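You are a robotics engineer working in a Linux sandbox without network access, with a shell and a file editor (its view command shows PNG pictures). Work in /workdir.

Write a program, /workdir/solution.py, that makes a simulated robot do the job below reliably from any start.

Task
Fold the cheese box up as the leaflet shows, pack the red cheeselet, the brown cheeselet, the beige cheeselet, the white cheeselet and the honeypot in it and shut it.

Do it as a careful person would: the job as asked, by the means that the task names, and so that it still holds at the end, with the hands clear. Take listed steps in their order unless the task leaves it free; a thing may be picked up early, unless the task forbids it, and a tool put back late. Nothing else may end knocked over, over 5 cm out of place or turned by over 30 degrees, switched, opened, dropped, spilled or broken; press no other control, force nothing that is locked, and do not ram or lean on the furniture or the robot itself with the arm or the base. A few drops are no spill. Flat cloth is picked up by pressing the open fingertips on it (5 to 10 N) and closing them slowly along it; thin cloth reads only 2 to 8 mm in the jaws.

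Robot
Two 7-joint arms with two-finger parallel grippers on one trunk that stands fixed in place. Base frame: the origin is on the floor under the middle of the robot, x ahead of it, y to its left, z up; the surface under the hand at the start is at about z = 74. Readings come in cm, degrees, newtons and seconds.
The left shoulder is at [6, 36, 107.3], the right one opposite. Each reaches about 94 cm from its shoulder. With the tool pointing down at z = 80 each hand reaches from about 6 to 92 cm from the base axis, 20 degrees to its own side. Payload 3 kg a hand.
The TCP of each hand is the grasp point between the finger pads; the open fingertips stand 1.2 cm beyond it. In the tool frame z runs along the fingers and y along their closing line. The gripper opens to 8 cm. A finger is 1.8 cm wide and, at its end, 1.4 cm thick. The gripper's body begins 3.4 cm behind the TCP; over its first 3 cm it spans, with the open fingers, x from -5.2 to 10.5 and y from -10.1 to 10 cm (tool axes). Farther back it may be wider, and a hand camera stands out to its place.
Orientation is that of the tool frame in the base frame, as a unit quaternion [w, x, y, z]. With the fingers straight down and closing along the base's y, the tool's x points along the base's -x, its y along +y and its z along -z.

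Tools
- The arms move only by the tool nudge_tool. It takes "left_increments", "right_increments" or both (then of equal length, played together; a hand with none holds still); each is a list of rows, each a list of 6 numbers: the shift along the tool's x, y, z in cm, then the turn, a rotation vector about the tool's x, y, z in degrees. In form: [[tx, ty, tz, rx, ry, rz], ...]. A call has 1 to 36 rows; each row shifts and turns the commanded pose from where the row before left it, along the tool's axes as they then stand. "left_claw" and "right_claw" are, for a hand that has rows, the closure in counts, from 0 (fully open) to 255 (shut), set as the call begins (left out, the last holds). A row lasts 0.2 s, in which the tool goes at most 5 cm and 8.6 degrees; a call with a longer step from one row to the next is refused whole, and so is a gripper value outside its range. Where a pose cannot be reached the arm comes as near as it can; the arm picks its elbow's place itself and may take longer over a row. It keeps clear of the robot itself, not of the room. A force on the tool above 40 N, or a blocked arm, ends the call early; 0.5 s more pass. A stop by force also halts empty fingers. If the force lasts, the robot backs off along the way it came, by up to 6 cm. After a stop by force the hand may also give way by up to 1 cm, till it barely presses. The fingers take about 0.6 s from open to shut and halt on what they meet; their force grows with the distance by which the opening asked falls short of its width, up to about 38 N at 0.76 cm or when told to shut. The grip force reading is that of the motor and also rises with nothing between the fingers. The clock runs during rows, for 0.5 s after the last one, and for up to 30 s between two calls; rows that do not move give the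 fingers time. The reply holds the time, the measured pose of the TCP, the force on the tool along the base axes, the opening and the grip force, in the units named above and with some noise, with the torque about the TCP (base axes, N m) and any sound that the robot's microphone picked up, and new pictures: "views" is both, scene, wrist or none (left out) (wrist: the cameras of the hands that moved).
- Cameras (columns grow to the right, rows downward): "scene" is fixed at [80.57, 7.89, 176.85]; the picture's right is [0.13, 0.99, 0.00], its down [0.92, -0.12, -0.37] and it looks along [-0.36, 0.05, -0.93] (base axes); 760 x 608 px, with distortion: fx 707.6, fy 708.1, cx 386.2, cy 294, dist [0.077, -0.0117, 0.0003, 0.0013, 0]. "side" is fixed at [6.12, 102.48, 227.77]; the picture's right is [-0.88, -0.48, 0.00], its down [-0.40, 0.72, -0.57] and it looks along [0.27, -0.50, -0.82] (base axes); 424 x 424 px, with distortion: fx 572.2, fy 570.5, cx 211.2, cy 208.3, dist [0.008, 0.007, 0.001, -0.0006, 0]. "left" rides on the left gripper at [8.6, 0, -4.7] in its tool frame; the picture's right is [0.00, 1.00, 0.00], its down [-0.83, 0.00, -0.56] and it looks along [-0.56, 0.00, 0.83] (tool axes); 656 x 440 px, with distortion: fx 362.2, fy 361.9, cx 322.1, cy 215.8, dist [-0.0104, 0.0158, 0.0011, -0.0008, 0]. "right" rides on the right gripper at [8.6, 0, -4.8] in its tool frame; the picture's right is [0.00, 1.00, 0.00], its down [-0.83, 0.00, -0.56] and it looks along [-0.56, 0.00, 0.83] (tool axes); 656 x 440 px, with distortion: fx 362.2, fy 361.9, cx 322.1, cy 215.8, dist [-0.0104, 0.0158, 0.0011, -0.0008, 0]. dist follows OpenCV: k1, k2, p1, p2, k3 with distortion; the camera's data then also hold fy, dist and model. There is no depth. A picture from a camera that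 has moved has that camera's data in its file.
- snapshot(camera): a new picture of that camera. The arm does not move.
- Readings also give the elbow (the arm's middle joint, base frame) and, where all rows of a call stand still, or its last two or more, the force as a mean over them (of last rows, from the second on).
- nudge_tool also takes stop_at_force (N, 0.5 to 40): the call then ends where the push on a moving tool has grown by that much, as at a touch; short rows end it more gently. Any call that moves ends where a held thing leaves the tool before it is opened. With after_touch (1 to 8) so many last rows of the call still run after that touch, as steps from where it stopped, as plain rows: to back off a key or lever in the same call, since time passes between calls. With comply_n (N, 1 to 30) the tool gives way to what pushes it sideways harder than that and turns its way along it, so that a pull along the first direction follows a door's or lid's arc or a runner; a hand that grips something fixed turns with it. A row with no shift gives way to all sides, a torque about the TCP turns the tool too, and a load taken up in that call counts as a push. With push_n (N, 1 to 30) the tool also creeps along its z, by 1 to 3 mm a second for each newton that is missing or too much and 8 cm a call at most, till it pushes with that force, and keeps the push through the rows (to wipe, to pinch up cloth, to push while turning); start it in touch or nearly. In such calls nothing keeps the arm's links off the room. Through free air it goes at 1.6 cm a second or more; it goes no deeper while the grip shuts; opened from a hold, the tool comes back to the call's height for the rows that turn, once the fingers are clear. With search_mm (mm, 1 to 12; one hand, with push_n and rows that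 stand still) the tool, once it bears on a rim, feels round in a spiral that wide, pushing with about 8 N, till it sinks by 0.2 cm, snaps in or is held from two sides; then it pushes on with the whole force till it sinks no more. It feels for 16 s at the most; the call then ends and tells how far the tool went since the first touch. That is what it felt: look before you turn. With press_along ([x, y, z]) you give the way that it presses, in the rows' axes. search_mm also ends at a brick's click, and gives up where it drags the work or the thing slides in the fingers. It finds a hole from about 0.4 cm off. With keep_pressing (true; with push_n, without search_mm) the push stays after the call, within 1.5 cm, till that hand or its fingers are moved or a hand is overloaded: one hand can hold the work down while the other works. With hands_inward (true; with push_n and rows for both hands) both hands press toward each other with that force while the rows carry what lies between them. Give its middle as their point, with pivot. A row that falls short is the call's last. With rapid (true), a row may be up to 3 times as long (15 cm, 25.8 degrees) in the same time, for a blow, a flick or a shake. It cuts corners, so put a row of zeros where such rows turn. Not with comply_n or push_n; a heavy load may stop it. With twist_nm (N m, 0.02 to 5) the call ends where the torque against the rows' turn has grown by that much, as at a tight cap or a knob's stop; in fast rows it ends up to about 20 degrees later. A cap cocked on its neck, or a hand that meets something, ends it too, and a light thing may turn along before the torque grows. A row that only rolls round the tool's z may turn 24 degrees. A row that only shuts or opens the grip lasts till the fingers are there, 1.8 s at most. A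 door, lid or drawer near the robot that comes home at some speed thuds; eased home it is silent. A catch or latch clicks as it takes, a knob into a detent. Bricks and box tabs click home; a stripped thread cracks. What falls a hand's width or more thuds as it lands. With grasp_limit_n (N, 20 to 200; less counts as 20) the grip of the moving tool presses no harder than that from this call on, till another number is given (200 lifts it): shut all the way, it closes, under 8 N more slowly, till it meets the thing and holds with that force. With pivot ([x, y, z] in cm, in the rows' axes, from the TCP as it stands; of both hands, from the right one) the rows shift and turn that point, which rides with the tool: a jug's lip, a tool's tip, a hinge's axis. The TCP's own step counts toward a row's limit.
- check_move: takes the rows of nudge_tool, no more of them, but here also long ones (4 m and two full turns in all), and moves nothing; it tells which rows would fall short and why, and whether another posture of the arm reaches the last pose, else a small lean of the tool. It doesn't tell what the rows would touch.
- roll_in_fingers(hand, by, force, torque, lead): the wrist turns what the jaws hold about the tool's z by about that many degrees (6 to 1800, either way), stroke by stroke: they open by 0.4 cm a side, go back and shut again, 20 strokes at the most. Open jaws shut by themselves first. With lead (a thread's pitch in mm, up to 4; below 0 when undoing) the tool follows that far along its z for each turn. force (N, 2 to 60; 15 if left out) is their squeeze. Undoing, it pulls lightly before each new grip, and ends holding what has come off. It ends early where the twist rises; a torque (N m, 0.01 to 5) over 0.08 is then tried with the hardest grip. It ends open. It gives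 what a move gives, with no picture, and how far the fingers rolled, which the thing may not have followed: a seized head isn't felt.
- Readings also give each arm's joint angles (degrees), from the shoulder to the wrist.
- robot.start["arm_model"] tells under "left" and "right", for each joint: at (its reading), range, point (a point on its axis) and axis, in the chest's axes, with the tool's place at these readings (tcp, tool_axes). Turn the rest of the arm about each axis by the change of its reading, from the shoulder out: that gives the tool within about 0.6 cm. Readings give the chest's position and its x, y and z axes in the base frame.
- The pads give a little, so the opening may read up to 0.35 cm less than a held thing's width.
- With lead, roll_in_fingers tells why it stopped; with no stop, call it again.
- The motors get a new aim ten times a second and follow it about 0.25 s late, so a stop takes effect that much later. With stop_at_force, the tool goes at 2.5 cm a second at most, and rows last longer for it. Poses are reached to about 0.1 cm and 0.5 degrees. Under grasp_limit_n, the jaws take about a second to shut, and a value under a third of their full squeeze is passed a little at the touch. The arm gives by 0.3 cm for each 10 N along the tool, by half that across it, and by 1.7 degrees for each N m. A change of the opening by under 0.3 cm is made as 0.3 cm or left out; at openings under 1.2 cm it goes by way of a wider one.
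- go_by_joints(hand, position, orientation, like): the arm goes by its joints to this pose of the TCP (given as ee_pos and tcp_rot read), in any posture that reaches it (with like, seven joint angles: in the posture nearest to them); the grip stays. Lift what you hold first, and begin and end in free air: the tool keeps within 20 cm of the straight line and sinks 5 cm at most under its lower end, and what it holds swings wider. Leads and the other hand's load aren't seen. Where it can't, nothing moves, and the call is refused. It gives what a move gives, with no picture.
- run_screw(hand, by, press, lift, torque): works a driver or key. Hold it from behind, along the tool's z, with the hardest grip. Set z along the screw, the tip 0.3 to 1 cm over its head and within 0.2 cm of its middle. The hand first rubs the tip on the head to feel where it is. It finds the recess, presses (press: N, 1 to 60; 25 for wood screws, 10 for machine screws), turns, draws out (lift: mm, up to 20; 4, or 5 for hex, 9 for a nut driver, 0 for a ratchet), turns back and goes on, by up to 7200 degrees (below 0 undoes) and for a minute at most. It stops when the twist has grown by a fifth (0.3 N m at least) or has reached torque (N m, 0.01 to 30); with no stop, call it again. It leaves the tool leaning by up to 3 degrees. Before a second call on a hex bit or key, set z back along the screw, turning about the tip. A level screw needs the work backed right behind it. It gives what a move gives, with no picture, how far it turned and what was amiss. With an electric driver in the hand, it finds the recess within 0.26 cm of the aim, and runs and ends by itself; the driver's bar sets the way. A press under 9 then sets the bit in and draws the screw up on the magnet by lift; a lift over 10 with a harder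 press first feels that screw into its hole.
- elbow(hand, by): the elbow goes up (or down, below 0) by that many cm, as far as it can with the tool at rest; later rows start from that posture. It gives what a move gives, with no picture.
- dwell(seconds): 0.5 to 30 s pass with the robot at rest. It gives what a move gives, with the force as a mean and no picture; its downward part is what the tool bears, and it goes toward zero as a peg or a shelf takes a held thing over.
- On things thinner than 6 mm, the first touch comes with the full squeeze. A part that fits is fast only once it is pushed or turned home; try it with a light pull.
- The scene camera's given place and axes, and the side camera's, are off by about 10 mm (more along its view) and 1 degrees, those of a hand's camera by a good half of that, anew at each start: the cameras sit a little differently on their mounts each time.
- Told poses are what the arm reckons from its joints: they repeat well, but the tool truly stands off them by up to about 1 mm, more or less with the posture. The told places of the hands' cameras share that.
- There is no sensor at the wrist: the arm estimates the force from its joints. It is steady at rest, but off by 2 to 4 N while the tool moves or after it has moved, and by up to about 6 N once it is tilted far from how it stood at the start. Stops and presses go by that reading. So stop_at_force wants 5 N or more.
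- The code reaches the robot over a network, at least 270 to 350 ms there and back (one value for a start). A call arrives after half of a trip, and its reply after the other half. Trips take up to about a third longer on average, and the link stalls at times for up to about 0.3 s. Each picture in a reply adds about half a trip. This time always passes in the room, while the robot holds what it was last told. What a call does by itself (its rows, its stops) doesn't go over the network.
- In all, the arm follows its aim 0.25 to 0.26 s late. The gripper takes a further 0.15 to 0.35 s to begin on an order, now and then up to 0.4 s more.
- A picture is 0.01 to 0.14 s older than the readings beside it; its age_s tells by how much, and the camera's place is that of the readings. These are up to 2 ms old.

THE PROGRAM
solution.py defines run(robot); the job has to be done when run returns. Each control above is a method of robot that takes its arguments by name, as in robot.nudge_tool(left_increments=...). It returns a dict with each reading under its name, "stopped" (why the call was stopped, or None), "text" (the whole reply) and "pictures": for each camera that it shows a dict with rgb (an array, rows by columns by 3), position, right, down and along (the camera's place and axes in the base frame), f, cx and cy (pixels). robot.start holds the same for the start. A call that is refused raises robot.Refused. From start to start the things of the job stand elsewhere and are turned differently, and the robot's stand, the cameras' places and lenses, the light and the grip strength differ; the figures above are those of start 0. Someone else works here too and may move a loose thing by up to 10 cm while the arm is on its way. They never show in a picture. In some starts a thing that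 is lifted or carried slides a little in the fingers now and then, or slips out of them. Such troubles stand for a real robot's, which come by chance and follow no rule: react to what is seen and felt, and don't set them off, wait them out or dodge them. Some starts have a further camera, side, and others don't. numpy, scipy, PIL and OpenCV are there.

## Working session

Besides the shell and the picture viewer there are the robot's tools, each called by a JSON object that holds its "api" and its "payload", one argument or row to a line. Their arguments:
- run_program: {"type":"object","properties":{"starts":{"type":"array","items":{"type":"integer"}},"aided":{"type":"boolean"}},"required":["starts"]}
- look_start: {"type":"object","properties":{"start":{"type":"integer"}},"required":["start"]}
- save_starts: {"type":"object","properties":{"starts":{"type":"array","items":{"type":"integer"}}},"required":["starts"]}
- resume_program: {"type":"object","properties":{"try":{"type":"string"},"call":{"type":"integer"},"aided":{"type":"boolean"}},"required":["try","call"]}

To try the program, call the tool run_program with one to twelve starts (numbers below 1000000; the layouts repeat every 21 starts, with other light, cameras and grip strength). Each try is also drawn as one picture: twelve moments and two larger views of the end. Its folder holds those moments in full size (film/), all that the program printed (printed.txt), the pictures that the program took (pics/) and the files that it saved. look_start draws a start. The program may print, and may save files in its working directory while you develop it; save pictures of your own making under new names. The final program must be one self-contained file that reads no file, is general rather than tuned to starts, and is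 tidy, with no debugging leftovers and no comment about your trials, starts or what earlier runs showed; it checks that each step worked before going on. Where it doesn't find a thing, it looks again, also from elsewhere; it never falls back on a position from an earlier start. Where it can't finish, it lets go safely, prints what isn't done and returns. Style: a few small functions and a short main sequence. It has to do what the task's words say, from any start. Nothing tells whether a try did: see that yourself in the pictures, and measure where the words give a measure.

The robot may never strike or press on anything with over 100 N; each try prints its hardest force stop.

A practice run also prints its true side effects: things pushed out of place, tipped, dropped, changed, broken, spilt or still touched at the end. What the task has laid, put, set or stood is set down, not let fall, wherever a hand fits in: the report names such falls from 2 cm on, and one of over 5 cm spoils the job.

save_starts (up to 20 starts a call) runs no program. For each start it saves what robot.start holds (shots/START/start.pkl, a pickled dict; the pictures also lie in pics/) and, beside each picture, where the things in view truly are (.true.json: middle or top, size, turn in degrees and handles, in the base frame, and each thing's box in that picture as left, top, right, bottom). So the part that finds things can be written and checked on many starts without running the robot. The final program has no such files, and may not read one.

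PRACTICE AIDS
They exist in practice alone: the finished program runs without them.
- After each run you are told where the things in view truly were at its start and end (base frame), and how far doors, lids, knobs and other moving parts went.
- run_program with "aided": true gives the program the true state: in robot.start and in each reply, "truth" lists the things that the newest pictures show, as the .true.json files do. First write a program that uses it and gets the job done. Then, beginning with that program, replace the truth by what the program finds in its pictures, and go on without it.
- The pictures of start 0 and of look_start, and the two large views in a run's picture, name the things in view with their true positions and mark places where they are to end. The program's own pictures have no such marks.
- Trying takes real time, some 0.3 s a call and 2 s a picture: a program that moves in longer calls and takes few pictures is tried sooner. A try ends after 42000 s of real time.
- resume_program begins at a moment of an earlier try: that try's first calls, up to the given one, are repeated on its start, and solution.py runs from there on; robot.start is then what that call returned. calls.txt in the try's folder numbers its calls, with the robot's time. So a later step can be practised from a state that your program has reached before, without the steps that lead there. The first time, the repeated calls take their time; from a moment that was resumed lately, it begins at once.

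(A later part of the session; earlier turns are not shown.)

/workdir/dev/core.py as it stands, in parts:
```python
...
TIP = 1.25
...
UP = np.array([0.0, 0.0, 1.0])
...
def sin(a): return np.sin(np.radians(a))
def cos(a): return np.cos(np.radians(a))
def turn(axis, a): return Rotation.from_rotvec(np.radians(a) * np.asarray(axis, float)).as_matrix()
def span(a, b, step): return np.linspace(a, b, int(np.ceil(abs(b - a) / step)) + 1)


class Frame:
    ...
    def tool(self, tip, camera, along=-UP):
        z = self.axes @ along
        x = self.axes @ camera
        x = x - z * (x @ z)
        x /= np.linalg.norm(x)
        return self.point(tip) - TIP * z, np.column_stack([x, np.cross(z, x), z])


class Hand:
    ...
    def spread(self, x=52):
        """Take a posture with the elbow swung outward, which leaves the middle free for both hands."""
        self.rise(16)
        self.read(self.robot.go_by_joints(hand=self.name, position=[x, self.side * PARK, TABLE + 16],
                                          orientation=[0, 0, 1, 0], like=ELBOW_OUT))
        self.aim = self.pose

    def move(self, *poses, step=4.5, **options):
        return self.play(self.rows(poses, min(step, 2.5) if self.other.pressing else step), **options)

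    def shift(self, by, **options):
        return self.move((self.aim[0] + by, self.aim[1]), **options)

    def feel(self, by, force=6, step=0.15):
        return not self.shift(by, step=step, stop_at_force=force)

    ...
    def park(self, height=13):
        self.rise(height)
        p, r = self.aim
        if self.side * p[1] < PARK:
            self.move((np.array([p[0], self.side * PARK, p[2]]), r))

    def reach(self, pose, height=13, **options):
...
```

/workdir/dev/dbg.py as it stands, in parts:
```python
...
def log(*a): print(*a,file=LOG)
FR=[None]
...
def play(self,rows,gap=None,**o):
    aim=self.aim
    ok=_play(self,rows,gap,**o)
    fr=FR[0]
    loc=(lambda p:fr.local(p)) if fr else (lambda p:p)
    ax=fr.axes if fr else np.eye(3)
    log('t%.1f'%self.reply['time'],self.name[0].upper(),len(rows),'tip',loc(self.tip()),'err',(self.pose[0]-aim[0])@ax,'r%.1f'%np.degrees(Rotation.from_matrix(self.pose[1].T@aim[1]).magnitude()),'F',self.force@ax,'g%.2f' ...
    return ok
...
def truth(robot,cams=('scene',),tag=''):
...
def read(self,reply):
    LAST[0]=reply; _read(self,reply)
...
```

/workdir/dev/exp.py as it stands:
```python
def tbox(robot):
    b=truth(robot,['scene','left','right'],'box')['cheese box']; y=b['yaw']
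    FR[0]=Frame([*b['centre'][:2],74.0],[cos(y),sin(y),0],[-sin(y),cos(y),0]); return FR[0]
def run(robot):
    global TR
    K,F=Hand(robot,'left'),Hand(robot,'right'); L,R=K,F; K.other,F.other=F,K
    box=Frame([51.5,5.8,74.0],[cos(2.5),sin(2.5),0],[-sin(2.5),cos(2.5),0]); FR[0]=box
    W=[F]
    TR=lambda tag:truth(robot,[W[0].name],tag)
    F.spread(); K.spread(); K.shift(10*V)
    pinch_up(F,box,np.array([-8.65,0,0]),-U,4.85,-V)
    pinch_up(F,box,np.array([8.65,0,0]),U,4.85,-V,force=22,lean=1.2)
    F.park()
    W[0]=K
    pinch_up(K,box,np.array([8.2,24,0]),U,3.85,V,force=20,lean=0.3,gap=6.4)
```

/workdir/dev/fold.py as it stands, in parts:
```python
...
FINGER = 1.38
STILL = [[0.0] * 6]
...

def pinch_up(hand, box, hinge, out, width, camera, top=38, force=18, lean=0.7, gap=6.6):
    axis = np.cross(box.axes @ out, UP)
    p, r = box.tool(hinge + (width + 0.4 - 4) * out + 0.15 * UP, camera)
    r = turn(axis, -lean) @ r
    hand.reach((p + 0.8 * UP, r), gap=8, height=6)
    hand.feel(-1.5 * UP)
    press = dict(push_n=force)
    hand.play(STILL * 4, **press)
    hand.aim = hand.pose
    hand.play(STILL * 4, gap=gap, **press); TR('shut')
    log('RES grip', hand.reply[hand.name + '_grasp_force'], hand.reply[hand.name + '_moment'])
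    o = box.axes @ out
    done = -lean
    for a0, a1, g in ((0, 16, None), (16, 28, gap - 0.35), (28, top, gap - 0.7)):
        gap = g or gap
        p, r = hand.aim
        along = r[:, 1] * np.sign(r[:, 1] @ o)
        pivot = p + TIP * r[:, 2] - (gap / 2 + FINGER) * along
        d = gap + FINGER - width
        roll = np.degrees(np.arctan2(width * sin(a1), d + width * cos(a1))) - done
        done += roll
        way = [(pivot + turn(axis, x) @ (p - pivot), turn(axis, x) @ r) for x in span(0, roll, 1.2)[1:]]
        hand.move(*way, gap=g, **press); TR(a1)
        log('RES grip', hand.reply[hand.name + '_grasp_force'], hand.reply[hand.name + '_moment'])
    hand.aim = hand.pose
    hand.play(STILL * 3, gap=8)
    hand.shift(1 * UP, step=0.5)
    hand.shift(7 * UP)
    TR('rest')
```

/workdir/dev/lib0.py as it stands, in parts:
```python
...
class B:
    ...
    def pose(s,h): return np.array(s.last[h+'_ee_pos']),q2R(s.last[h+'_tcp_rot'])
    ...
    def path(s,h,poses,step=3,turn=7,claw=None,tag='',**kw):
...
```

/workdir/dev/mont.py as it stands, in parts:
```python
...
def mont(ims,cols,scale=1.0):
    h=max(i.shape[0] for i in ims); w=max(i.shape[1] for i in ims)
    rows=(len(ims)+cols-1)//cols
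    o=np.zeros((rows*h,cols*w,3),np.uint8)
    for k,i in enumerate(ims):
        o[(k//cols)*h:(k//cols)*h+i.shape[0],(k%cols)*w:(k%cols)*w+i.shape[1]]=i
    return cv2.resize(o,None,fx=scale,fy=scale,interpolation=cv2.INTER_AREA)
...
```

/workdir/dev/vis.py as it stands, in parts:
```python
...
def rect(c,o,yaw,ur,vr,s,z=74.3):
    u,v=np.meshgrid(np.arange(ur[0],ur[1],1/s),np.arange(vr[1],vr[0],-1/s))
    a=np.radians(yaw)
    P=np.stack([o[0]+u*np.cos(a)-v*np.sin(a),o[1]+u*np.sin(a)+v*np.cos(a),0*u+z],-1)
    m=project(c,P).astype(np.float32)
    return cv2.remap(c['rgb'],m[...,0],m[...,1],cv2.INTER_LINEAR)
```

```bash
cd /workdir; python3 - <<'E'
import re
s=open('dev/fold.py').read()
s=s[:s.index('def pinch_up')]
s+='''def pinch_up(hand, box, hinge, out, width, camera, force=18, lean=0.7, gap=6.6, plan=((20, 0), (37, 0.32)), start=8):
    o = box.axes @ out
    axis = np.cross(o, UP)
    p, r = box.tool(hinge + (width + 0.4 - start / 2) * out + 0.15 * UP, camera)
    r = turn(axis, -lean) @ r
    hand.reach((p + 0.8 * UP, r), gap=start, height=6)
    hand.feel(-1.5 * UP)
    press = dict(push_n=force)
    hand.play(STILL * 4, **press)
    hand.aim = hand.pose
    G = lambda t: log('RES', t, 'gap', hand.gap, 'grip', hand.reply[hand.name + '_grasp_force'], 'M %.2f' % (np.array(hand.reply[hand.name + '_moment']) @ axis))
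    G('pressed')
    hand.play(STILL * 4, gap=gap, **press); G('shut')
    done = -lean
    d = hand.gap + FINGER - width
    for a1, less in (*plan, (plan[-1][0] * 0.5, -0.32)):
        gap -= less
        hand.aim = hand.pose[0], hand.aim[1]
        p, r = hand.aim
        along = r[:, 1] * np.sign(r[:, 1] @ o)
        pivot = p + TIP * r[:, 2] - (hand.gap / 2 + FINGER) * along
        roll = np.degrees(np.arctan2(width * sin(a1), d + width * cos(a1))) - done
        done += roll
        way = [(pivot + turn(axis, x) @ (p - pivot), turn(axis, x) @ r) for x in span(0, roll, 1.2)[1:]]
        ok = hand.move(*way, gap=gap, **press); G(a1); TR(a1)
        if not ok: break
    hand.aim = hand.pose
    hand.shift(1.0 * UP + 0.3 * o, step=0.1, gap=gap + 0.5)
    hand.shift(7 * UP + 1.0 * o, step=1.5)
    TR('rest')
'''
open('dev/fold.py','w').write(s)
open('dev/exp.py','w').write('''def tbox(robot,cams=('scene','left','right')):
    T=truth(robot,cams,'box'); b=T['cheese box']; y=b['yaw']
    l=T.get('cheese box lid')
    if l and abs(l.get('now',9))<1 and 'centre' in l:
        d=np.array(l['centre'][:2])-b['centre'][:2]; y2=np.degrees(np.arctan2(-d[0],d[1]))
        if abs(y2-y)<1: y=y2
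    FR[0]=Frame([*b['centre'][:2],74.0],[cos(y),sin(y),0],[-sin(y),cos(y),0]); return FR[0]
def run(robot):
    global TR
    K,F=Hand(robot,'left'),Hand(robot,'right'); L,R=K,F; K.other,F.other=F,K
    box=Frame([51.5,5.8,74.0],[cos(2.5),sin(2.5),0],[-sin(2.5),cos(2.5),0]); FR[0]=box
    W=[F]
    TR=lambda tag:truth(robot,[W[0].name],tag)
    F.spread(); K.spread(); K.shift(10*V)
    pinch_up(F,box,np.array([-8.65,0,0]),-U,4.85,-V)
    box=tbox(robot,['right'])
    pinch_up(F,box,np.array([8.65,0,0]),U,4.85,-V)
    box=tbox(robot,['right'])
    F.park()
    W[0]=K
    pinch_up(K,box,np.array([8.2,24,0]),U,3.85,V,start=7,gap=5.6)
    box=tbox(robot,['left'])
    pinch_up(K,box,np.array([-8.2,24,0]),-U,3.85,V,start=7,gap=5.6)
    box=tbox(robot,['left'])
    pinch_up(K,box,np.array([0,31.37,0]),V,3.98,-U,start=7,gap=5.6)
''')
E
dev/mk; grep -n "lid" -A8 shots/15/pics/000_scene.true.json | head -40
```

```text
1:{"time_s": 0.0, "things": [{"name": "cheese box", "centre": [51.5, 5.8, 74.1], "size": [17.3, 18.3, 0.3], "yaw": 3.0, "tilt": 0, "foot_top_z": [74.0, 74.3], "box": [351, 269, 478, 393]}, {"name": "red cheeselet", "centre": [44.6, 47.6, 75.2], "size": [5.2, 5.2, 2.3], "yaw": 106.0, "tilt": 0, "foot_top_z": [74.0, 76.3]}, {"name": "cheese box inside", "top": [51.5, 6.0, 74.3], "size": [14.6, 14.6], "yaw": 3.0}, {"name": "brown cheeselet", "centre": [63.6, 48.2, 75.2], "size": [5.2, 5.2, 2.3], "yaw": 24.0, "tilt": 0, "foot_top_z": [74.0, 76.3], "box": [148, 310, 182, 341]}, {"name": "beige cheeselet", "centre": [75.3, 31.6, 75.2], "size": [5.2, 5.2, 2.3], "yaw": 150.0, "tilt": 0, "foot_top_z": [74.0, 76.3], "box": [227, 225, 258, 255]}, {"name": "white cheeselet", "centre": [60.9, -23.9, 75.2], "size": [5.2, 5.2, 2.3], "yaw": -144.0, "tilt": 0, "foot_top_z": [74.0,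 76.3], "box": [543, 223, 575, 252]}, {"name": "honeypot", "centre": [79.2, -22.6, 75.5], "size": [4.3, 4.3, 3.0], "yaw": 165.0, "tilt": 0, "foot_top_z": [74.0, 77.0], "box": [510, 131, 536, 160]}, {"name": "cheese box wall top", "centre": [52.1, -8.6, 74.1], "moves": "turns", "axis": [-1.0, -0.04, 0.0], "pivot": [52.1, -8.2, 74.1], "now": -0.0, "shut_open": [90.0, 0.0], "box": [473, 262, 507, 351]}, {"name": "cheese box front wall", "centre": [52.0, -5.8, 74.1], "moves": "turns", "axis": [-1.0, -0.04, 0.0], "pivot": [51.9, -3.3, 74.1], "now": -0.0, "shut_open": [90.0, 0.0], "box": [447, 261, 505, 361]}, {"name": "cheese box inner wall", "centre": [52.2, -11.3, 74.1], "handles": [[52.3, -12.9, 74.1]], "moves": "turns", "axis": [-1.0, -0.04, 0.0], "pivot": [52.1, -8.9, 74.1], "now": 0.0, "shut_open": [90.0, 0.0], "box": [477, 256, 531, 351]}, {"name": "cheese box left front ear", "centre": [40.9, -6.4, 74.1], "handles": [[42.0, -8.7, 74.1]], "moves": "turns", "axis": [-1.0, -0.04, 0.0], "pivot": [40.7, -3.5, 74.1], "now": -0.0, "shut_open": [90.0, 0.0], "box": [477, 354, 515, 388]}, {"name": "cheese box left lid wing", "centre": [40.4, 28.4, 74.1], "handles": [[38.9, 29.4, 74.1]], "moves": "turns", "axis": [-0.04, 1.0, 0.0], "pivot": [42.3, 28.2, 74.1], "now": 0.0, "shut_open": [90.0, 0.0], "box": [273, 400, 349, 449]}, {"name": "cheese box left side", "centre": [40.4, 5.3, 74.1], "moves": "turns", "axis": [-0.04, 1.0, 0.0], "pivot": [42.8, 5.4, 74.1], "now": 0.0, "shut_open": [90.0, 0.0], "box": [381, 362, 486, 420]}, {"name": "cheese box right front ear", "centre": [63.1, -5.4, 74.1], "handles": [[62.8, -7.7, 74.1]], "moves": "turns", "axis": [-1.0, -0.04, 0.0], "pivot": [63.0, -2.5, 74.1], "now": -0.0, "shut_open": [90.0, 0.0], "box": [438, 240, 476, 269]}, {"name": "cheese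 box lid", "centre": [50.5, 28.5, 74.1], "moves": "turns", "axis": [1.0, 0.04, 0.0], "pivot": [50.9, 19.9, 74.1], "now": 0.0, "shut_open": [90.0, 0.0], "box": [232, 310, 352, 414]}, {"name": "cheese box lid flap", "centre": [50.0, 39.1, 74.1], "handles": [[49.9, 40.4, 74.1]], "moves": "turns", "axis": [1.0, 0.04, 0.0], "pivot": [50.1, 37.1, 74.1], "now": 0.0, "shut_open": [90.0, 0.0], "box": [212, 342, 254, 416]}]}
```

{"api": "run_program", "payload": {
  "starts": [15],
  "aided": true
}}

```text
start 15: the program ran to its end; ended at 148 s after 75 calls; force stops 1, the hardest at 40 N; side effects: none; picture: runs/038_start15/film.png
truly, at the start (base frame, cm): cheese box middle [51.5, 5.8, 74.1], turned 3.0 degrees; red cheeselet middle [44.6, 47.6, 75.2], turned 106.0 degrees; cheese box inside top [51.5, 6.0, 74.3], turned 3.0 degrees; brown cheeselet middle [63.6, 48.2, 75.2], turned 24.0 degrees; beige cheeselet middle [75.3, 31.6, 75.2], turned 150.0 degrees; white cheeselet middle [60.9, -23.9, 75.2], turned -144.0 degrees; honeypot middle [79.2, -22.6, 75.5], turned 165.0 degrees; cheese box wall top middle [52.1, -8.6, 74.1], turned to -0.0 degrees (shut 90.0, open 0.0); cheese box front wall middle [52.0, -5.8, 74.1], turned to -0.0 degrees (shut 90.0, open 0.0); cheese box inner wall middle [52.2, -11.3, 74.1], turned to 0.0 degrees (shut 90.0, open 0.0); cheese box left front ear middle [40.9, -6.4, 74.1], turned to -0.0 degrees (shut 90.0, open 0.0); cheese box left lid wing middle [40.4, 28.4, 74.1], turned to 0.0 degrees (shut 90.0, open 0.0); cheese box left side middle [40.4, 5.3, 74.1], turned to 0.0 degrees (shut 90.0, open 0.0); cheese box right front ear middle [63.1, -5.4, 74.1], turned to -0.0 degrees (shut 90.0, open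 0.0); cheese box lid middle [50.5, 28.5, 74.1], turned to 0.0 degrees (shut 90.0, open 0.0); cheese box lid flap middle [50.0, 39.1, 74.1], turned to 0.0 degrees (shut 90.0, open 0.0)
truly, at the end (base frame, cm): cheese box middle [52.0, 5.0, 74.2], turned 2.0 degrees; red cheeselet middle [44.6, 47.6, 75.2], turned 106.0 degrees; cheese box inside top [51.9, 5.1, 74.3], turned 2.0 degrees; brown cheeselet middle [63.6, 48.2, 75.2], turned 24.0 degrees; beige cheeselet middle [75.3, 31.6, 75.2], turned 150.0 degrees; white cheeselet middle [60.9, -23.9, 75.2], turned -144.0 degrees; honeypot middle [79.2, -22.6, 75.5], turned 165.0 degrees; cheese box lid flap middle [50.5, 38.3, 74.2], turned to 0.5 degrees (shut 90.0, open 0.0); cheese box lid middle [51.0, 27.7, 74.1], turned to 0.0 degrees (shut 90.0, open 0.0); cheese box left lid wing middle [40.9, 27.6, 74.2], turned to 0.1 degrees (shut 90.0, open 0.0); cheese box right lid wing middle [61.1, 28.4, 74.2], turned to 0.9 degrees (shut 90.0, open 0.0); cheese box inner wall middle [52.7, -12.2, 74.2], turned to -0.0 degrees (shut 90.0, open 0.0); cheese box back wall middle [51.5, 16.6, 74.1], turned to -0.0 degrees (shut 90.0, open 0.0); cheese box wall top middle [52.6, -9.4, 74.2], turned to -0.0 degrees (shut 90.0, open 0.0); cheese box right front ear middle [63.6, -6.3, 74.2], turned to 0.0 degrees (shut 90.0, open 0.0); cheese box left back ear middle [40.4, 16.0, 74.7], turned to -0.0 degrees (shut 90.0, open 0.0)
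truly, parts that move: cheese box wall top turns from 90 (shut) to 0 (open) degrees: -0 at the start, -0 to -0 on the way, -0 at the end; cheese box front wall turns from 90 (shut) to 0 (open) degrees: -0 at the start, -0 to 0.1 on the way, 0.1 at the end; cheese box inner wall turns from 90 (shut) to 0 (open) degrees: 0 at the start, 0 to 0 on the way, -0 at the end; cheese box left front ear turns from 90 (shut) to 0 (open) degrees: -0 at the start, -0 to -0 on the way, 0 at the end; cheese box left lid wing turns from 90 (shut) to 0 (open) degrees: 0 at the start, 0 to 1 on the way, 0.1 at the end; cheese box left side turns from 90 (shut) to 0 (open) degrees: 0 at the start, 0 to 34.4 on the way, 12.6 at the end; cheese box right front ear turns from 90 (shut) to 0 (open) degrees: -0 at the start, -0 to -0 on the way, 0 at the end; cheese box lid turns from 90 (shut) to 0 (open) degrees: 0 at the start, -0.1 to 0 on the way, 0 at the end
```

```bash
cd /workdir; dev/lg | grep -E "TRUTH|RES|STOP.*limit" | sed -E 's/ [A-Z]+=-?0\.[0-4]//g' | cut -c1-150
```

```text
RES pressed gap 7.97 grip 0.0 M -0.45
RES shut gap 6.82 grip 9.8 M -0.55
RES 20 gap 6.72 grip 6.2 M -1.13
   TRUTH 20 [52.0, 5.8, 74.1] 2.0 0 LS=16.9
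RES 37 gap 6.46 grip 6.7 M -0.91
   TRUTH 37 [52.0, 5.9, 74.1] 2.0 0 LS=34.4
RES 18.5 gap 6.54 grip 0.1 M -0.56
   TRUTH 18.5 [52.1, 5.9, 74.1] 2.0 0 LS=12.7
   TRUTH rest [52.1, 5.8, 74.2] 2.0 0 LS=12.7
   TRUTH box [52.1, 5.8, 74.2] 2.0 0 LS=12.7
RES pressed gap 8.0 grip 0.1 M -0.72
RES shut gap 6.77 grip 6.7 M -0.74
RES 20 gap 6.58 grip 0.1 M -0.85
   TRUTH 20 [51.9, 5.9, 74.1] 2.0 0
RES 37 gap 6.19 grip 0.0 M -0.86
   TRUTH 37 [52.0, 5.9, 74.1] 2.0 0
RES 18.5 gap 6.53 grip 0.1 M -0.83
   TRUTH 18.5 [52.0, 5.9, 74.1] 2.0 0
   TRUTH rest [51.8, 5.9, 74.2] 2.0 0
   TRUTH box [51.8, 5.9, 74.2] 2.0 0
RES pressed gap 7.0 grip 0.6 M -0.61
RES shut gap 5.62 grip 0.6 M -0.38
RES 20 gap 5.54 grip 0.1 M -0.69
   TRUTH 20 [51.5, 5.7, 74.2] 3.0 0 RLW=0.9
RES 37 gap 5.16 grip 0.1 M -0.89
   TRUTH 37 [51.6, 5.7, 74.2] 3.0 0 RLW=0.9
RES 18.5 gap 5.46 grip 0.1 M -0.58
   TRUTH 18.5 [51.5, 5.7, 74.2] 3.0 0 RLW=0.9
   TRUTH rest [51.4, 5.7, 74.2] 3.0 0 RLW=0.9
   TRUTH box [51.4, 5.7, 74.2] 3.0 0 RLW=0.9
RES pressed gap 6.91 grip 0.0 M -0.46
RES shut gap 5.72 grip 4.3 M -0.42
RES 20 gap 5.53 grip 0.1 M -0.72
   TRUTH 20 [51.7, 5.6, 74.2] 3.0 0 LS=12.6 RLW=0.9
RES 37 gap 5.12 grip 0.1 M -0.82
   TRUTH 37 [51.7, 5.6, 74.2] 3.0 0 LS=12.6 RLW=0.9
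RES 18.5 gap 5.5 grip 0.0 M -0.53
   TRUTH 18.5 [51.8, 5.6, 74.2] 3.0 0 LS=12.6 RLW=0.9
   TRUTH rest [51.9, 5.6, 74.2] 3.0 0 LS=12.6 RLW=0.9
   TRUTH box [51.9, 5.6, 74.2] 3.0 0 LS=12.6 RLW=0.9
RES pressed gap 6.98 grip 0.1 M -0.53
t131.9 L 4 tip [ 0.   32.11  0.15] err [ 0.03 -0.    0.07] r0.3 F [ 1.24 -1.36  1.6 ] g5.58 E [ 24  54 128] oF [ 0.66 -1.03 -0.6 ] STOP row 1 (left ha
RES shut gap 5.58 grip 0.6 M 0.09
RES 20 gap 5.51 grip 0.0 M -0.67
   TRUTH 20 [51.9, 5.0, 74.2] 2.0 0 FLAP=0.5 RLW=0.9
RES 37 gap 5.14 grip 0.1 M -0.56
   TRUTH 37 [51.9, 5.1, 74.2] 2.0 0 FLAP=0.5 RLW=0.9
RES 18.5 gap 5.56 grip 0.0 M -0.56
   TRUTH 18.5 [51.9, 5.1, 74.2] 2.0 0 FLAP=0.5 RLW=0.9
   TRUTH rest [52.0, 5.0, 74.2] 2.0 0 FLAP=0.5 RLW=0.9
```

```bash
cd /workdir; dev/lg | sed -E 's/ E \[.*\] (STOP)?.*$/ \1/; s/ [A-Z]+=-?0\.[0-4]//g' | cut -c1-150 | grep -v "TRUTH \(37\|18.5\|rest\)" | sed -n 1,75p
```

```text
t8.5 L 3 tip [ 1.9  32.2  14.72] err [-0.03  0.06 -0.02] r0.3 F [-0.33 -0.69 -0.6 ] g8.00 
t14.4 R 21 tip [-9.74  0.07  1.04] err [0.14 0.07 0.09] r0.4 F [ 0.46 -1.02  0.4 ] g8.00 
t16.8 R 11 tip [-9.68  0.07  0.19] err [0.2  0.06 0.74] r0.4 F [-1.3  -0.04  0.8 ] g8.00 STOP
t18.4 R 4 tip [-9.64  0.06  0.13] err [ 0.02 -0.   -0.06] r0.8 F [-4.34 -5.42 18.4 ] g7.97 
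RES pressed gap 7.97 grip 0.0 M -0.45
t20.5 R 4 tip [-9.61  0.13  0.12] err [ 0.02  0.07 -0.01] r0.2 F [-3.3  -4.46 19.7 ] g6.82 
RES shut gap 6.82 grip 9.8 M -0.55
t23.5 R 11 tip [-9.53  0.15  0.88] err [-0.03  0.02 -0.28] r1.4 F [-4.87 -3.79 21.7 ] g6.72 
RES 20 gap 6.72 grip 6.2 M -1.13
   TRUTH 20 [52.0, 5.8, 74.1] 2.0 0 LS=16.9
t26.8 R 9 tip [-9.22  0.16  1.65] err [ 0.09  0.01 -0.04] r1.0 F [-4.58 -4.   22.  ] g6.46 
RES 37 gap 6.46 grip 6.7 M -0.91
t30.2 R 10 tip [-9.31  0.22  0.87] err [0.15 0.06 0.07] r0.6 F [ 0.44  0.88 15.  ] g6.54 
RES 18.5 gap 6.54 grip 0.1 M -0.56
t34.7 R 11 tip [-9.76  0.08  1.23] err [-0.12 -0.14 -0.64] r1.5 F [ 0.13  0.69 -0.3 ] g7.14 
t36.6 R 5 tip [-10.74   0.11   8.32] err [0.02 0.03 0.09] r0.1 F [ 0.03  0.7  -0.4 ] g7.14 
   TRUTH box [52.1, 5.8, 74.2] 2.0 0 LS=12.7
t40.2 R 8 tip [-12.74 -33.33   8.41] err [-0.05 -0.01  0.18] r0.2 F [-0.19  0.21  0.7 ] g7.14 
t44.0 R 15 tip [9.95 0.05 0.98] err [0.07 0.06 0.03] r0.4 F [ 0.3  -0.11  1.1 ] g8.00 
t46.8 R 11 tip [9.95 0.02 0.2 ] err [0.07 0.03 0.75] r0.3 F [-0.78  0.63  0.6 ] g8.00 STOP
t48.5 R 4 tip [9.97 0.04 0.12] err [ 0.04  0.02 -0.08] r0.9 F [-1.87 -1.83 16.9 ] g8.00 
RES pressed gap 8.0 grip 0.1 M -0.72
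t50.5 R 4 tip [9.99 0.06 0.14] err [0.01 0.02 0.02] r0.2 F [-1.71 -2.63 18.4 ] g6.77 
RES shut gap 6.77 grip 6.7 M -0.74
t53.6 R 11 tip [9.8  0.06 0.94] err [-0.09 -0.   -0.24] r0.3 F [-1.71 -2.83 18.4 ] g6.58 
RES 20 gap 6.58 grip 0.1 M -0.85
   TRUTH 20 [51.9, 5.9, 74.1] 2.0 0
t56.8 R 9 tip [9.51 0.1  1.67] err [-0.06  0.04 -0.07] r0.2 F [-1.02 -3.06 20.7 ] g6.19 
RES 37 gap 6.19 grip 0.0 M -0.86
t60.2 R 10 tip [9.84 0.12 0.94] err [0.08 0.02 0.1 ] r0.4 F [ 2.29 -2.89 18.3 ] g6.53 
RES 18.5 gap 6.53 grip 0.1 M -0.83
t64.2 R 11 tip [9.94 0.06 1.15] err [-0.2  -0.05 -0.79] r0.6 F [1.21 0.35 4.  ] g7.10 
t66.1 R 5 tip [10.94  0.04  7.91] err [-0.01 -0.02 -0.24] r0.4 F [-0.2  -0.09 -1.2 ] g7.13 
   TRUTH box [51.8, 5.9, 74.2] 2.0 0
t68.3 R 2 tip [11.11 -0.06 12.83] err [-0.14 -0.05 -0.19] r0.5 F [-0.19  0.41 -0.3 ] g7.13 
t71.0 R 8 tip [  9.96 -34.3   12.92] err [-0.08 -0.03 -0.1 ] r0.4 F [ 0.8  -0.13  0.9 ] g7.13 
t74.8 L 15 tip [ 8.84 23.97  0.99] err [-0.09 -0.04  0.04] r0.4 F [-1.37  0.75  1.7 ] g7.00 
t77.5 L 11 tip [ 8.85 23.97  0.15] err [-0.08 -0.04  0.7 ] r0.3 F [0.41 0.39 2.1 ] g7.00 STOP
t79.3 L 4 tip [ 8.85 23.98  0.08] err [ 0.01  0.02 -0.07] r0.6 F [ 0.37  2.09 16.8 ] g7.00 
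RES pressed gap 7.0 grip 0.6 M -0.61
t81.5 L 4 tip [ 8.88 24.    0.1 ] err [0.03 0.02 0.02] r0.2 F [-0.41  2.52 17.5 ] g5.62 
RES shut gap 5.62 grip 0.6 M -0.38
t84.4 L 10 tip [ 8.78 24.    0.73] err [-0.03  0.   -0.22] r0.4 F [ 1.68  2.24 21.4 ] g5.54 
RES 20 gap 5.54 grip 0.1 M -0.69
   TRUTH 20 [51.5, 5.7, 74.2] 3.0 0 RLW=0.9
t87.4 L 8 tip [ 8.5  23.99  1.32] err [-0.1  -0.01 -0.07] r0.4 F [ 1.36  1.75 22.5 ] g5.16 
RES 37 gap 5.16 grip 0.1 M -0.89
t90.7 L 9 tip [ 8.77 23.96  0.72] err [ 0.08 -0.03  0.08] r0.4 F [ 5.59 -0.4  17.8 ] g5.46 
RES 18.5 gap 5.46 grip 0.1 M -0.58
t94.5 L 11 tip [ 8.9  24.01  0.98] err [-0.18  0.05 -0.74] r0.3 F [ 1.27 -0.75  1.1 ] g6.06 
t96.3 L 5 tip [ 9.78 24.01  7.95] err [-0.12 -0.   -0.03] r0.1 F [ 1.04 -1.64 -0.7 ] g6.06 
   TRUTH box [51.4, 5.7, 74.2] 3.0 0 RLW=0.9
t99.9 L 8 tip [-8.91 23.98  0.86] err [ 0.02 -0.02 -0.09] r0.1 F [ 0.97 -0.65  0.  ] g6.96 
t102.5 L 11 tip [-8.97 23.93  0.17] err [-0.04 -0.07  0.72] r0.2 F [1.73 0.61 1.1 ] g6.96 STOP
t104.2 L 4 tip [-8.96 23.96  0.11] err [-0.01  0.03 -0.06] r0.8 F [-2.22  3.52 18.2 ] g6.91 
RES pressed gap 6.91 grip 0.0 M -0.46
t106.3 L 4 tip [-8.99 23.94  0.13] err [-0.02 -0.02  0.02] r0.2 F [-2.88  4.16 18.  ] g5.72 
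RES shut gap 5.72 grip 4.3 M -0.42
t109.2 L 10 tip [-8.8  23.91  0.74] err [ 0.12 -0.03 -0.24] r0.4 F [-3.27  2.58 20.  ] g5.53 
RES 20 gap 5.53 grip 0.1 M -0.72
   TRUTH 20 [51.7, 5.6, 74.2] 3.0 0 LS=12.6 RLW=0.9
t112.2 L 8 tip [-8.49 23.89  1.26] err [ 0.14 -0.02 -0.13] r0.3 F [-1.86  0.8  22.9 ] g5.12 
RES 37 gap 5.12 grip 0.1 M -0.82
t115.4 L 9 tip [-8.79 23.88  0.72] err [-0.12 -0.01  0.13] r0.1 F [-6.57  0.65 17.  ] g5.50 
RES 18.5 gap 5.5 grip 0.0 M -0.53
t119.4 L 11 tip [-8.96 23.94  1.22] err [ 0.14  0.07 -0.5 ] r0.8 F [0.62 0.27 1.3 ] g6.10 
t121.3 L 5 tip [-9.88 24.    8.23] err [ 0.23  0.12 -0.49] r1.0 F [-0.11 -0.09  0.3 ] g6.10 
   TRUTH box [51.9, 5.6, 74.2] 3.0 0 LS=12.6 RLW=0.9
t126.2 L 15 tip [-0.02 32.15  0.96] err [-0.02 -0.08  0.01] r0.4 F [ 0.6  -0.13  1.9 ] g7.00 
t128.9 L 11 tip [-0.03 32.13  0.15] err [-0.02 -0.1   0.7 ] r0.5 F [-0.12 -0.4   2.7 ] g7.01 STOP
t130.6 L 4 tip [-0.02 32.11  0.08] err [ 0.    0.   -0.07] r0.6 F [-4.4  2.3 19.8] g6.98 
RES pressed gap 6.98 grip 0.1 M -0.53
t131.9 L 4 tip [ 0.   32.11  0.15] err [ 0.03 -0.    0.07] r0.3 F [ 1.24 -1.36  1.6 ] g5.58 STOP
RES shut gap 5.58 grip 0.6 M 0.09
t134.9 L 11 tip [ 0.01 32.1   0.72] err [ 0.01  0.08 -0.31] r1.1 F [-5.06  1.02 20.  ] g5.51 
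```

```bash
cd /workdir
cat dev/vis.py; cat dev/mont.py; python3 - <<'E'
import json,glob,pickle,numpy as np
for n in range(20):
    T={}
    for f in glob.glob(f'/workdir/shots/{n}/pics/*.true.json'):
        for t in json.load(open(f))['things']: T[t['name']]=t
    b=T['cheese box']
    s=pickle.load(open(f'/workdir/shots/{n}/start.pkl','rb'))
    print(n,b['centre'][:2],b['yaw'],[ (k[:3],*map(round,T[k]['centre'][:2])) for k in ('red cheeselet','brown cheeselet','beige cheeselet','white cheeselet','honeypot') if k in T],[k for k in T if 'cheese' not in k and k!='honeypot'],list(s['pictures']),np.round(s['pictures']['scene']['position']))
E
```

```text
import cv2,numpy as np,json
def loadpic(p):
    d=json.load(open(p.replace('.png','.json'))); d['rgb']=cv2.imread(p)[:,:,::-1].copy(); return d
def project(c,P):
    P=np.asarray(P,float)-np.array(c['position'])
    z=P@np.array(c['along']); x=P@np.array(c['right'])/z; y=P@np.array(c['down'])/z
    k1,k2,p1,p2,k3=c.get('dist',[0]*5); r2=x*x+y*y; g=1+r2*(k1+r2*(k2+r2*k3))
    return np.stack([c['cx']+c['f']*(x*g+2*p1*x*y+p2*(r2+2*x*x)),c['cy']+c.get('fy',c['f'])*(y*g+p1*(r2+2*y*y)+2*p2*x*y)],-1)
def rect(c,o,yaw,ur,vr,s,z=74.3):
    u,v=np.meshgrid(np.arange(ur[0],ur[1],1/s),np.arange(vr[1],vr[0],-1/s))
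    a=np.radians(yaw)
    P=np.stack([o[0]+u*np.cos(a)-v*np.sin(a),o[1]+u*np.sin(a)+v*np.cos(a),0*u+z],-1)
    m=project(c,P).astype(np.float32)
    return cv2.remap(c['rgb'],m[...,0],m[...,1],cv2.INTER_LINEAR)
import cv2,numpy as np,sys,pickle
def mont(ims,cols,scale=1.0):
    h=max(i.shape[0] for i in ims); w=max(i.shape[1] for i in ims)
    rows=(len(ims)+cols-1)//cols
    o=np.zeros((rows*h,cols*w,3),np.uint8)
    for k,i in enumerate(ims):
        o[(k//cols)*h:(k//cols)*h+i.shape[0],(k%cols)*w:(k%cols)*w+i.shape[1]]=i
    return cv2.resize(o,None,fx=scale,fy=scale,interpolation=cv2.INTER_AREA)
if __name__=='__main__':
    for a in range(0,20,6):
        ims=[]
        for s in range(a,min(a+6,20)):
            d=pickle.load(open(f'shots/{s}/start.pkl','rb'))
            im=d['pictures']['scene']['rgb'][:,:,::-1].copy()
            cv2.putText(im,str(s),(10,30),0,1,(0,255,255),2)
            ims.append(im)
        cv2.imwrite(f'dev/m{a}.png',mont(ims,3,0.85))
0 [51.2, 13.1] 37.0 [('red', 66, 31), ('bro', 48, 52), ('bei', 68, 40), ('whi', 50, -20), ('hon', 64, -20)] [] ['scene', 'right', 'left', 'side'] [ 81.   8. 177.]
1 [73.4, 0.7] 169.0 [('red', 57, 19), ('bro', 94, 27), ('bei', 68, 37), ('whi', 48, -11), ('hon', 50, -38)] [] ['scene', 'right', 'left', 'side'] [ 30.  25. 193.]
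2 [61.6, -8.0] 98.0 [('red', 62, 26), ('bro', 73, 36), ('bei', 64, 43), ('whi', 62, -37), ('hon', 81, -35)] [] ['scene', 'right', 'left', 'side'] [ 47.  19. 184.]
3 [58.7, 12.5] 175.0 [('red', 39, 18), ('bro', 66, 59), ('bei', 58, 38), ('whi', 39, -28), ('hon', 42, 3)] ['box leaflet'] ['scene', 'right', 'left', 'side'] [ 36.  25. 184.]
4 [63.4, 10.8] 178.0 [('red', 77, 33), ('bro', 73, 47), ('bei', 51, 33), ('whi', 77, -29), ('hon', 55, -26)] [] ['scene', 'right', 'left', 'side'] [ 41.  -4. 184.]
5 [63.0, -3.7] -179.0 [('red', 57, 29), ('bro', 34, 12), ('bei', 66, 27), ('whi', 49, -39), ('hon', 36, -44)] [] ['scene', 'right', 'left', 'side'] [ 30. -25. 185.]
6 [56.6, 7.7] 117.0 [('red', 57, 54), ('bro', 41, 32), ('bei', 70, 48), ('whi', 48, -32), ('hon', 61, -26)] ['green cash chest'] ['scene', 'right', 'left', 'side'] [ 61.  13. 184.]
7 [61.2, 8.2] -165.0 [('red', 42, 0), ('bro', 90, 23), ('bei', 52, 33), ('whi', 70, -34), ('hon', 60, -35)] [] ['scene', 'right', 'left', 'side'] [ 82.   0. 179.]
8 [65.2, 14.3] -174.0 [('red', 86, 23), ('bro', 72, 46), ('bei', 89, 33), ('whi', 49, -16), ('hon', 71, -34)] [] ['scene', 'right', 'left', 'side'] [ 87.   8. 182.]
9 [69.8, 7.5] 177.0 [('red', 64, 46), ('bro', 42, 34), ('bei', 40, 22), ('whi', 44, -35), ('hon', 60, -29)] [] ['scene', 'right', 'left', 'side'] [ 30.  22. 179.]
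10 [57.8, 5.3] 133.0 [('red', 69, 46), ('bro', 56, 42), ('bei', 70, 31), ('whi', 70, -38), ('hon', 62, -25)] [] ['scene', 'right', 'left', 'side'] [ 35.  21. 183.]
11 [63.8, 6.3] -172.0 [('red', 61, 38), ('bro', 70, 33), ('bei', 89, 21), ('whi', 52, -31), ('hon', 70, -44)] [] ['scene', 'right', 'left', 'side'] [ 84.   4. 180.]
12 [64.5, 24.9] 96.0 [('red', 52, 48), ('bro', 69, 60), ('bei', 68, 46), ('whi', 75, -18), ('hon', 37, -10)] [] ['scene', 'right', 'left', 'side'] [ 33.  43. 185.]
13 [48.6, -4.4] -64.0 [('red', 70, 43), ('bro', 46, 25), ('bei', 70, 28), ('whi', 69, -43), ('hon', 54, -29)] [] ['scene', 'right', 'left', 'side'] [ 24.  -6. 181.]
14 [63.0, 19.9] 120.0 [('red', 56, 40), ('bro', 82, 38), ('bei', 48, 52), ('whi', 83, -38), ('hon', 68, -23)] [] ['scene', 'right', 'left', 'side'] [ 34.  42. 188.]
15 [51.5, 5.8] 3.0 [('red', 45, 48), ('bro', 64, 48), ('bei', 75, 32), ('whi', 61, -24), ('hon', 79, -23)] [] ['scene', 'right', 'left', 'side'] [ 44.  12. 181.]
16 [57.7, -15.8] -34.0 [('red', 54, 26), ('bro', 66, 24), ('bei', 94, 25), ('whi', 77, -36), ('hon', 71, -47)] [] ['scene', 'right', 'left', 'side'] [ 33.  -8. 178.]
17 [66.1, 8.7] 164.0 [('red', 69, 39), ('bro', 39, 17), ('bei', 52, 45), ('whi', 56, -32), ('hon', 90, -31)] [] ['scene', 'right', 'left', 'side'] [ 27.  15. 189.]
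18 [50.7, 10.7] 126.0 [('red', 82, 26), ('bro', 63, 37), ('bei', 71, 28), ('whi', 58, -26), ('hon', 69, -23)] ['box leaflet'] ['scene', 'right', 'left', 'side'] [ 16.   5. 171.]
19 [63.4, 24.0] 53.0 [('red', 93, 30), ('bro', 89, 49), ('bei', 76, 51), ('whi', 82, -20), ('hon', 55, -3)] [] ['scene', 'right', 'left', 'side'] [ 53.  -7. 184.]
```

```bash
cd /workdir; grep -ho '{"name": "box leaflet"[^}]*}' shots/*/pics/*.true.json | sort | uniq | head -20; grep -l 'box leaflet' shots/*/pics/*.true.json | tr '\n' ' '; cat > dev/top.py <<'E'
import sys; sys.path.insert(0,'dev')
from vis import *; from mont import mont
import pickle
def top(n,cam='scene'):
    c=pickle.load(open(f'shots/{n}/start.pkl','rb'))['pictures'][cam]
    s=2.6
    im=rect(c,(0,0),-90,(-75,75),(0,125),s,74.0)[:,:,::-1].copy()
    for x in range(20,125,20):
        cv2.line(im,(0,int((125-x)*s)),(im.shape[1],int((125-x)*s)),(255,255,0),1); cv2.putText(im,str(x),(2,int((125-x)*s)-2),0,0.4,(0,255,255),1)
    for y in (-40,0,40):
        cv2.line(im,(int((75-y)*s),0),(int((75-y)*s),im.shape[0]),(255,255,0),1)
    cv2.putText(im,str(n),(340,25),0,0.8,(0,255,255),2)
    return im
cv2.imwrite('dev/a.png',mont([top(n) for n in range(0,12)],4))
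cv2.imwrite('dev/b.png',mont([top(n) for n in range(12,20)],4))
E
python3 dev/top.py
```

```text
{"name": "box leaflet", "centre": [83.0, -2.6, 87.3], "size": [42.0, 19.3, 26.5], "yaw": -100.0, "tilt": 0, "foot_top_z": [74.0, 100.5], "box": [-18, 254, 175, 446]}
{"name": "box leaflet", "centre": [83.0, -2.6, 87.3], "size": [42.0, 19.3, 26.5], "yaw": -100.0, "tilt": 0, "foot_top_z": [74.0, 100.5], "box": [113, 62, 241, 177]}
{"name": "box leaflet", "centre": [83.0, -2.6, 87.3], "size": [42.0, 19.3, 26.5], "yaw": -100.0, "tilt": 0, "foot_top_z": [74.0, 100.5], "box": [183, 159, 661, 445]}
{"name": "box leaflet", "centre": [83.0, -2.6, 87.3], "size": [42.0, 19.3, 26.5], "yaw": -100.0, "tilt": 0, "foot_top_z": [74.0, 100.5], "box": [413, 6, 720, 336]}
{"name": "box leaflet", "centre": [91.4, -8.1, 87.3], "size": [42.0, 19.3, 26.5], "yaw": -90.0, "tilt": 0, "foot_top_z": [74.0, 100.5], "box": [-18, 304, 161, 446]}
{"name": "box leaflet", "centre": [91.4, -8.1, 87.3], "size": [42.0, 19.3, 26.5], "yaw": -90.0, "tilt": 0, "foot_top_z": [74.0, 100.5], "box": [-8, 307, 233, 427]}
{"name": "box leaflet", "centre": [91.4, -8.1, 87.3], "size": [42.0, 19.3, 26.5], "yaw": -90.0, "tilt": 0, "foot_top_z": [74.0, 100.5], "box": [248, 289, 661, 445]}
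{"name": "box leaflet", "centre": [91.4, -8.1, 87.3], "size": [42.0, 19.3, 26.5], "yaw": -90.0, "tilt": 0, "foot_top_z": [74.0, 100.5], "box": [362, -25, 655, 140]}
{"name": "box leaflet", "centre": [91.8, 4.4, 87.3], "size": [42.0, 19.3, 26.5], "yaw": -100.0, "tilt": 0, "foot_top_z": [74.0, 100.5], "box": [-18, 311, 254, 446]}
{"name": "box leaflet", "centre": [91.8, 4.4, 87.3], "size": [42.0, 19.3, 26.5], "yaw": -100.0, "tilt": 0, "foot_top_z": [74.0, 100.5], "box": [-6, 31, 141, 209]}
{"name": "box leaflet", "centre": [91.8, 4.4, 87.3], "size": [42.0, 19.3, 26.5], "yaw": -100.0, "tilt": 0, "foot_top_z": [74.0, 100.5], "box": [134, 205, 630, 444]}
{"name": "box leaflet", "centre": [91.8, 4.4, 87.3], "size": [42.0, 19.3, 26.5], "yaw": -100.0, "tilt": 0, "foot_top_z": [74.0, 100.5], "box": [169, -22, 458, 171]}
{"name": "box leaflet", "centre": [92.6, 5.5, 87.3], "size": [42.0, 19.3, 26.5], "yaw": -93.0, "tilt": 0, "foot_top_z": [74.0, 100.5], "box": [-1, 338, 303, 446]}
{"name": "box leaflet", "centre": [92.6, 5.5, 87.3], "size": [42.0, 19.3, 26.5], "yaw": -93.0, "tilt": 0, "foot_top_z": [74.0, 100.5], "box": [262, 52, 428, 249]}
{"name": "box leaflet", "centre": [92.6, 5.5, 87.3], "size": [42.0, 19.3, 26.5], "yaw": -93.0, "tilt": 0, "foot_top_z": [74.0, 100.5], "box": [272, -23, 542, 171]}
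{"name": "box leaflet", "centre": [92.6, 5.5, 87.3], "size": [42.0, 19.3, 26.5], "yaw": -93.0, "tilt": 0, "foot_top_z": [74.0, 100.5], "box": [306, 192, 661, 445]}
shots/18/pics/000_left.true.json shots/18/pics/000_right.true.json shots/18/pics/000_scene.true.json shots/18/pics/000_side.true.json shots/21/pics/000_left.true.json shots/21/pics/000_right.true.json shots/21/pics/000_scene.true.json shots/21/pics/000_side.true.json shots/3/pics/000_left.true.json shots/3/pics/000_right.true.json shots/3/pics/000_scene.true.json shots/3/pics/000_side.true.json shots/31/pics/000_left.true.json shots/31/pics/000_right.true.json shots/31/pics/000_scene.true.json shots/31/pics/000_side.true.json 
```

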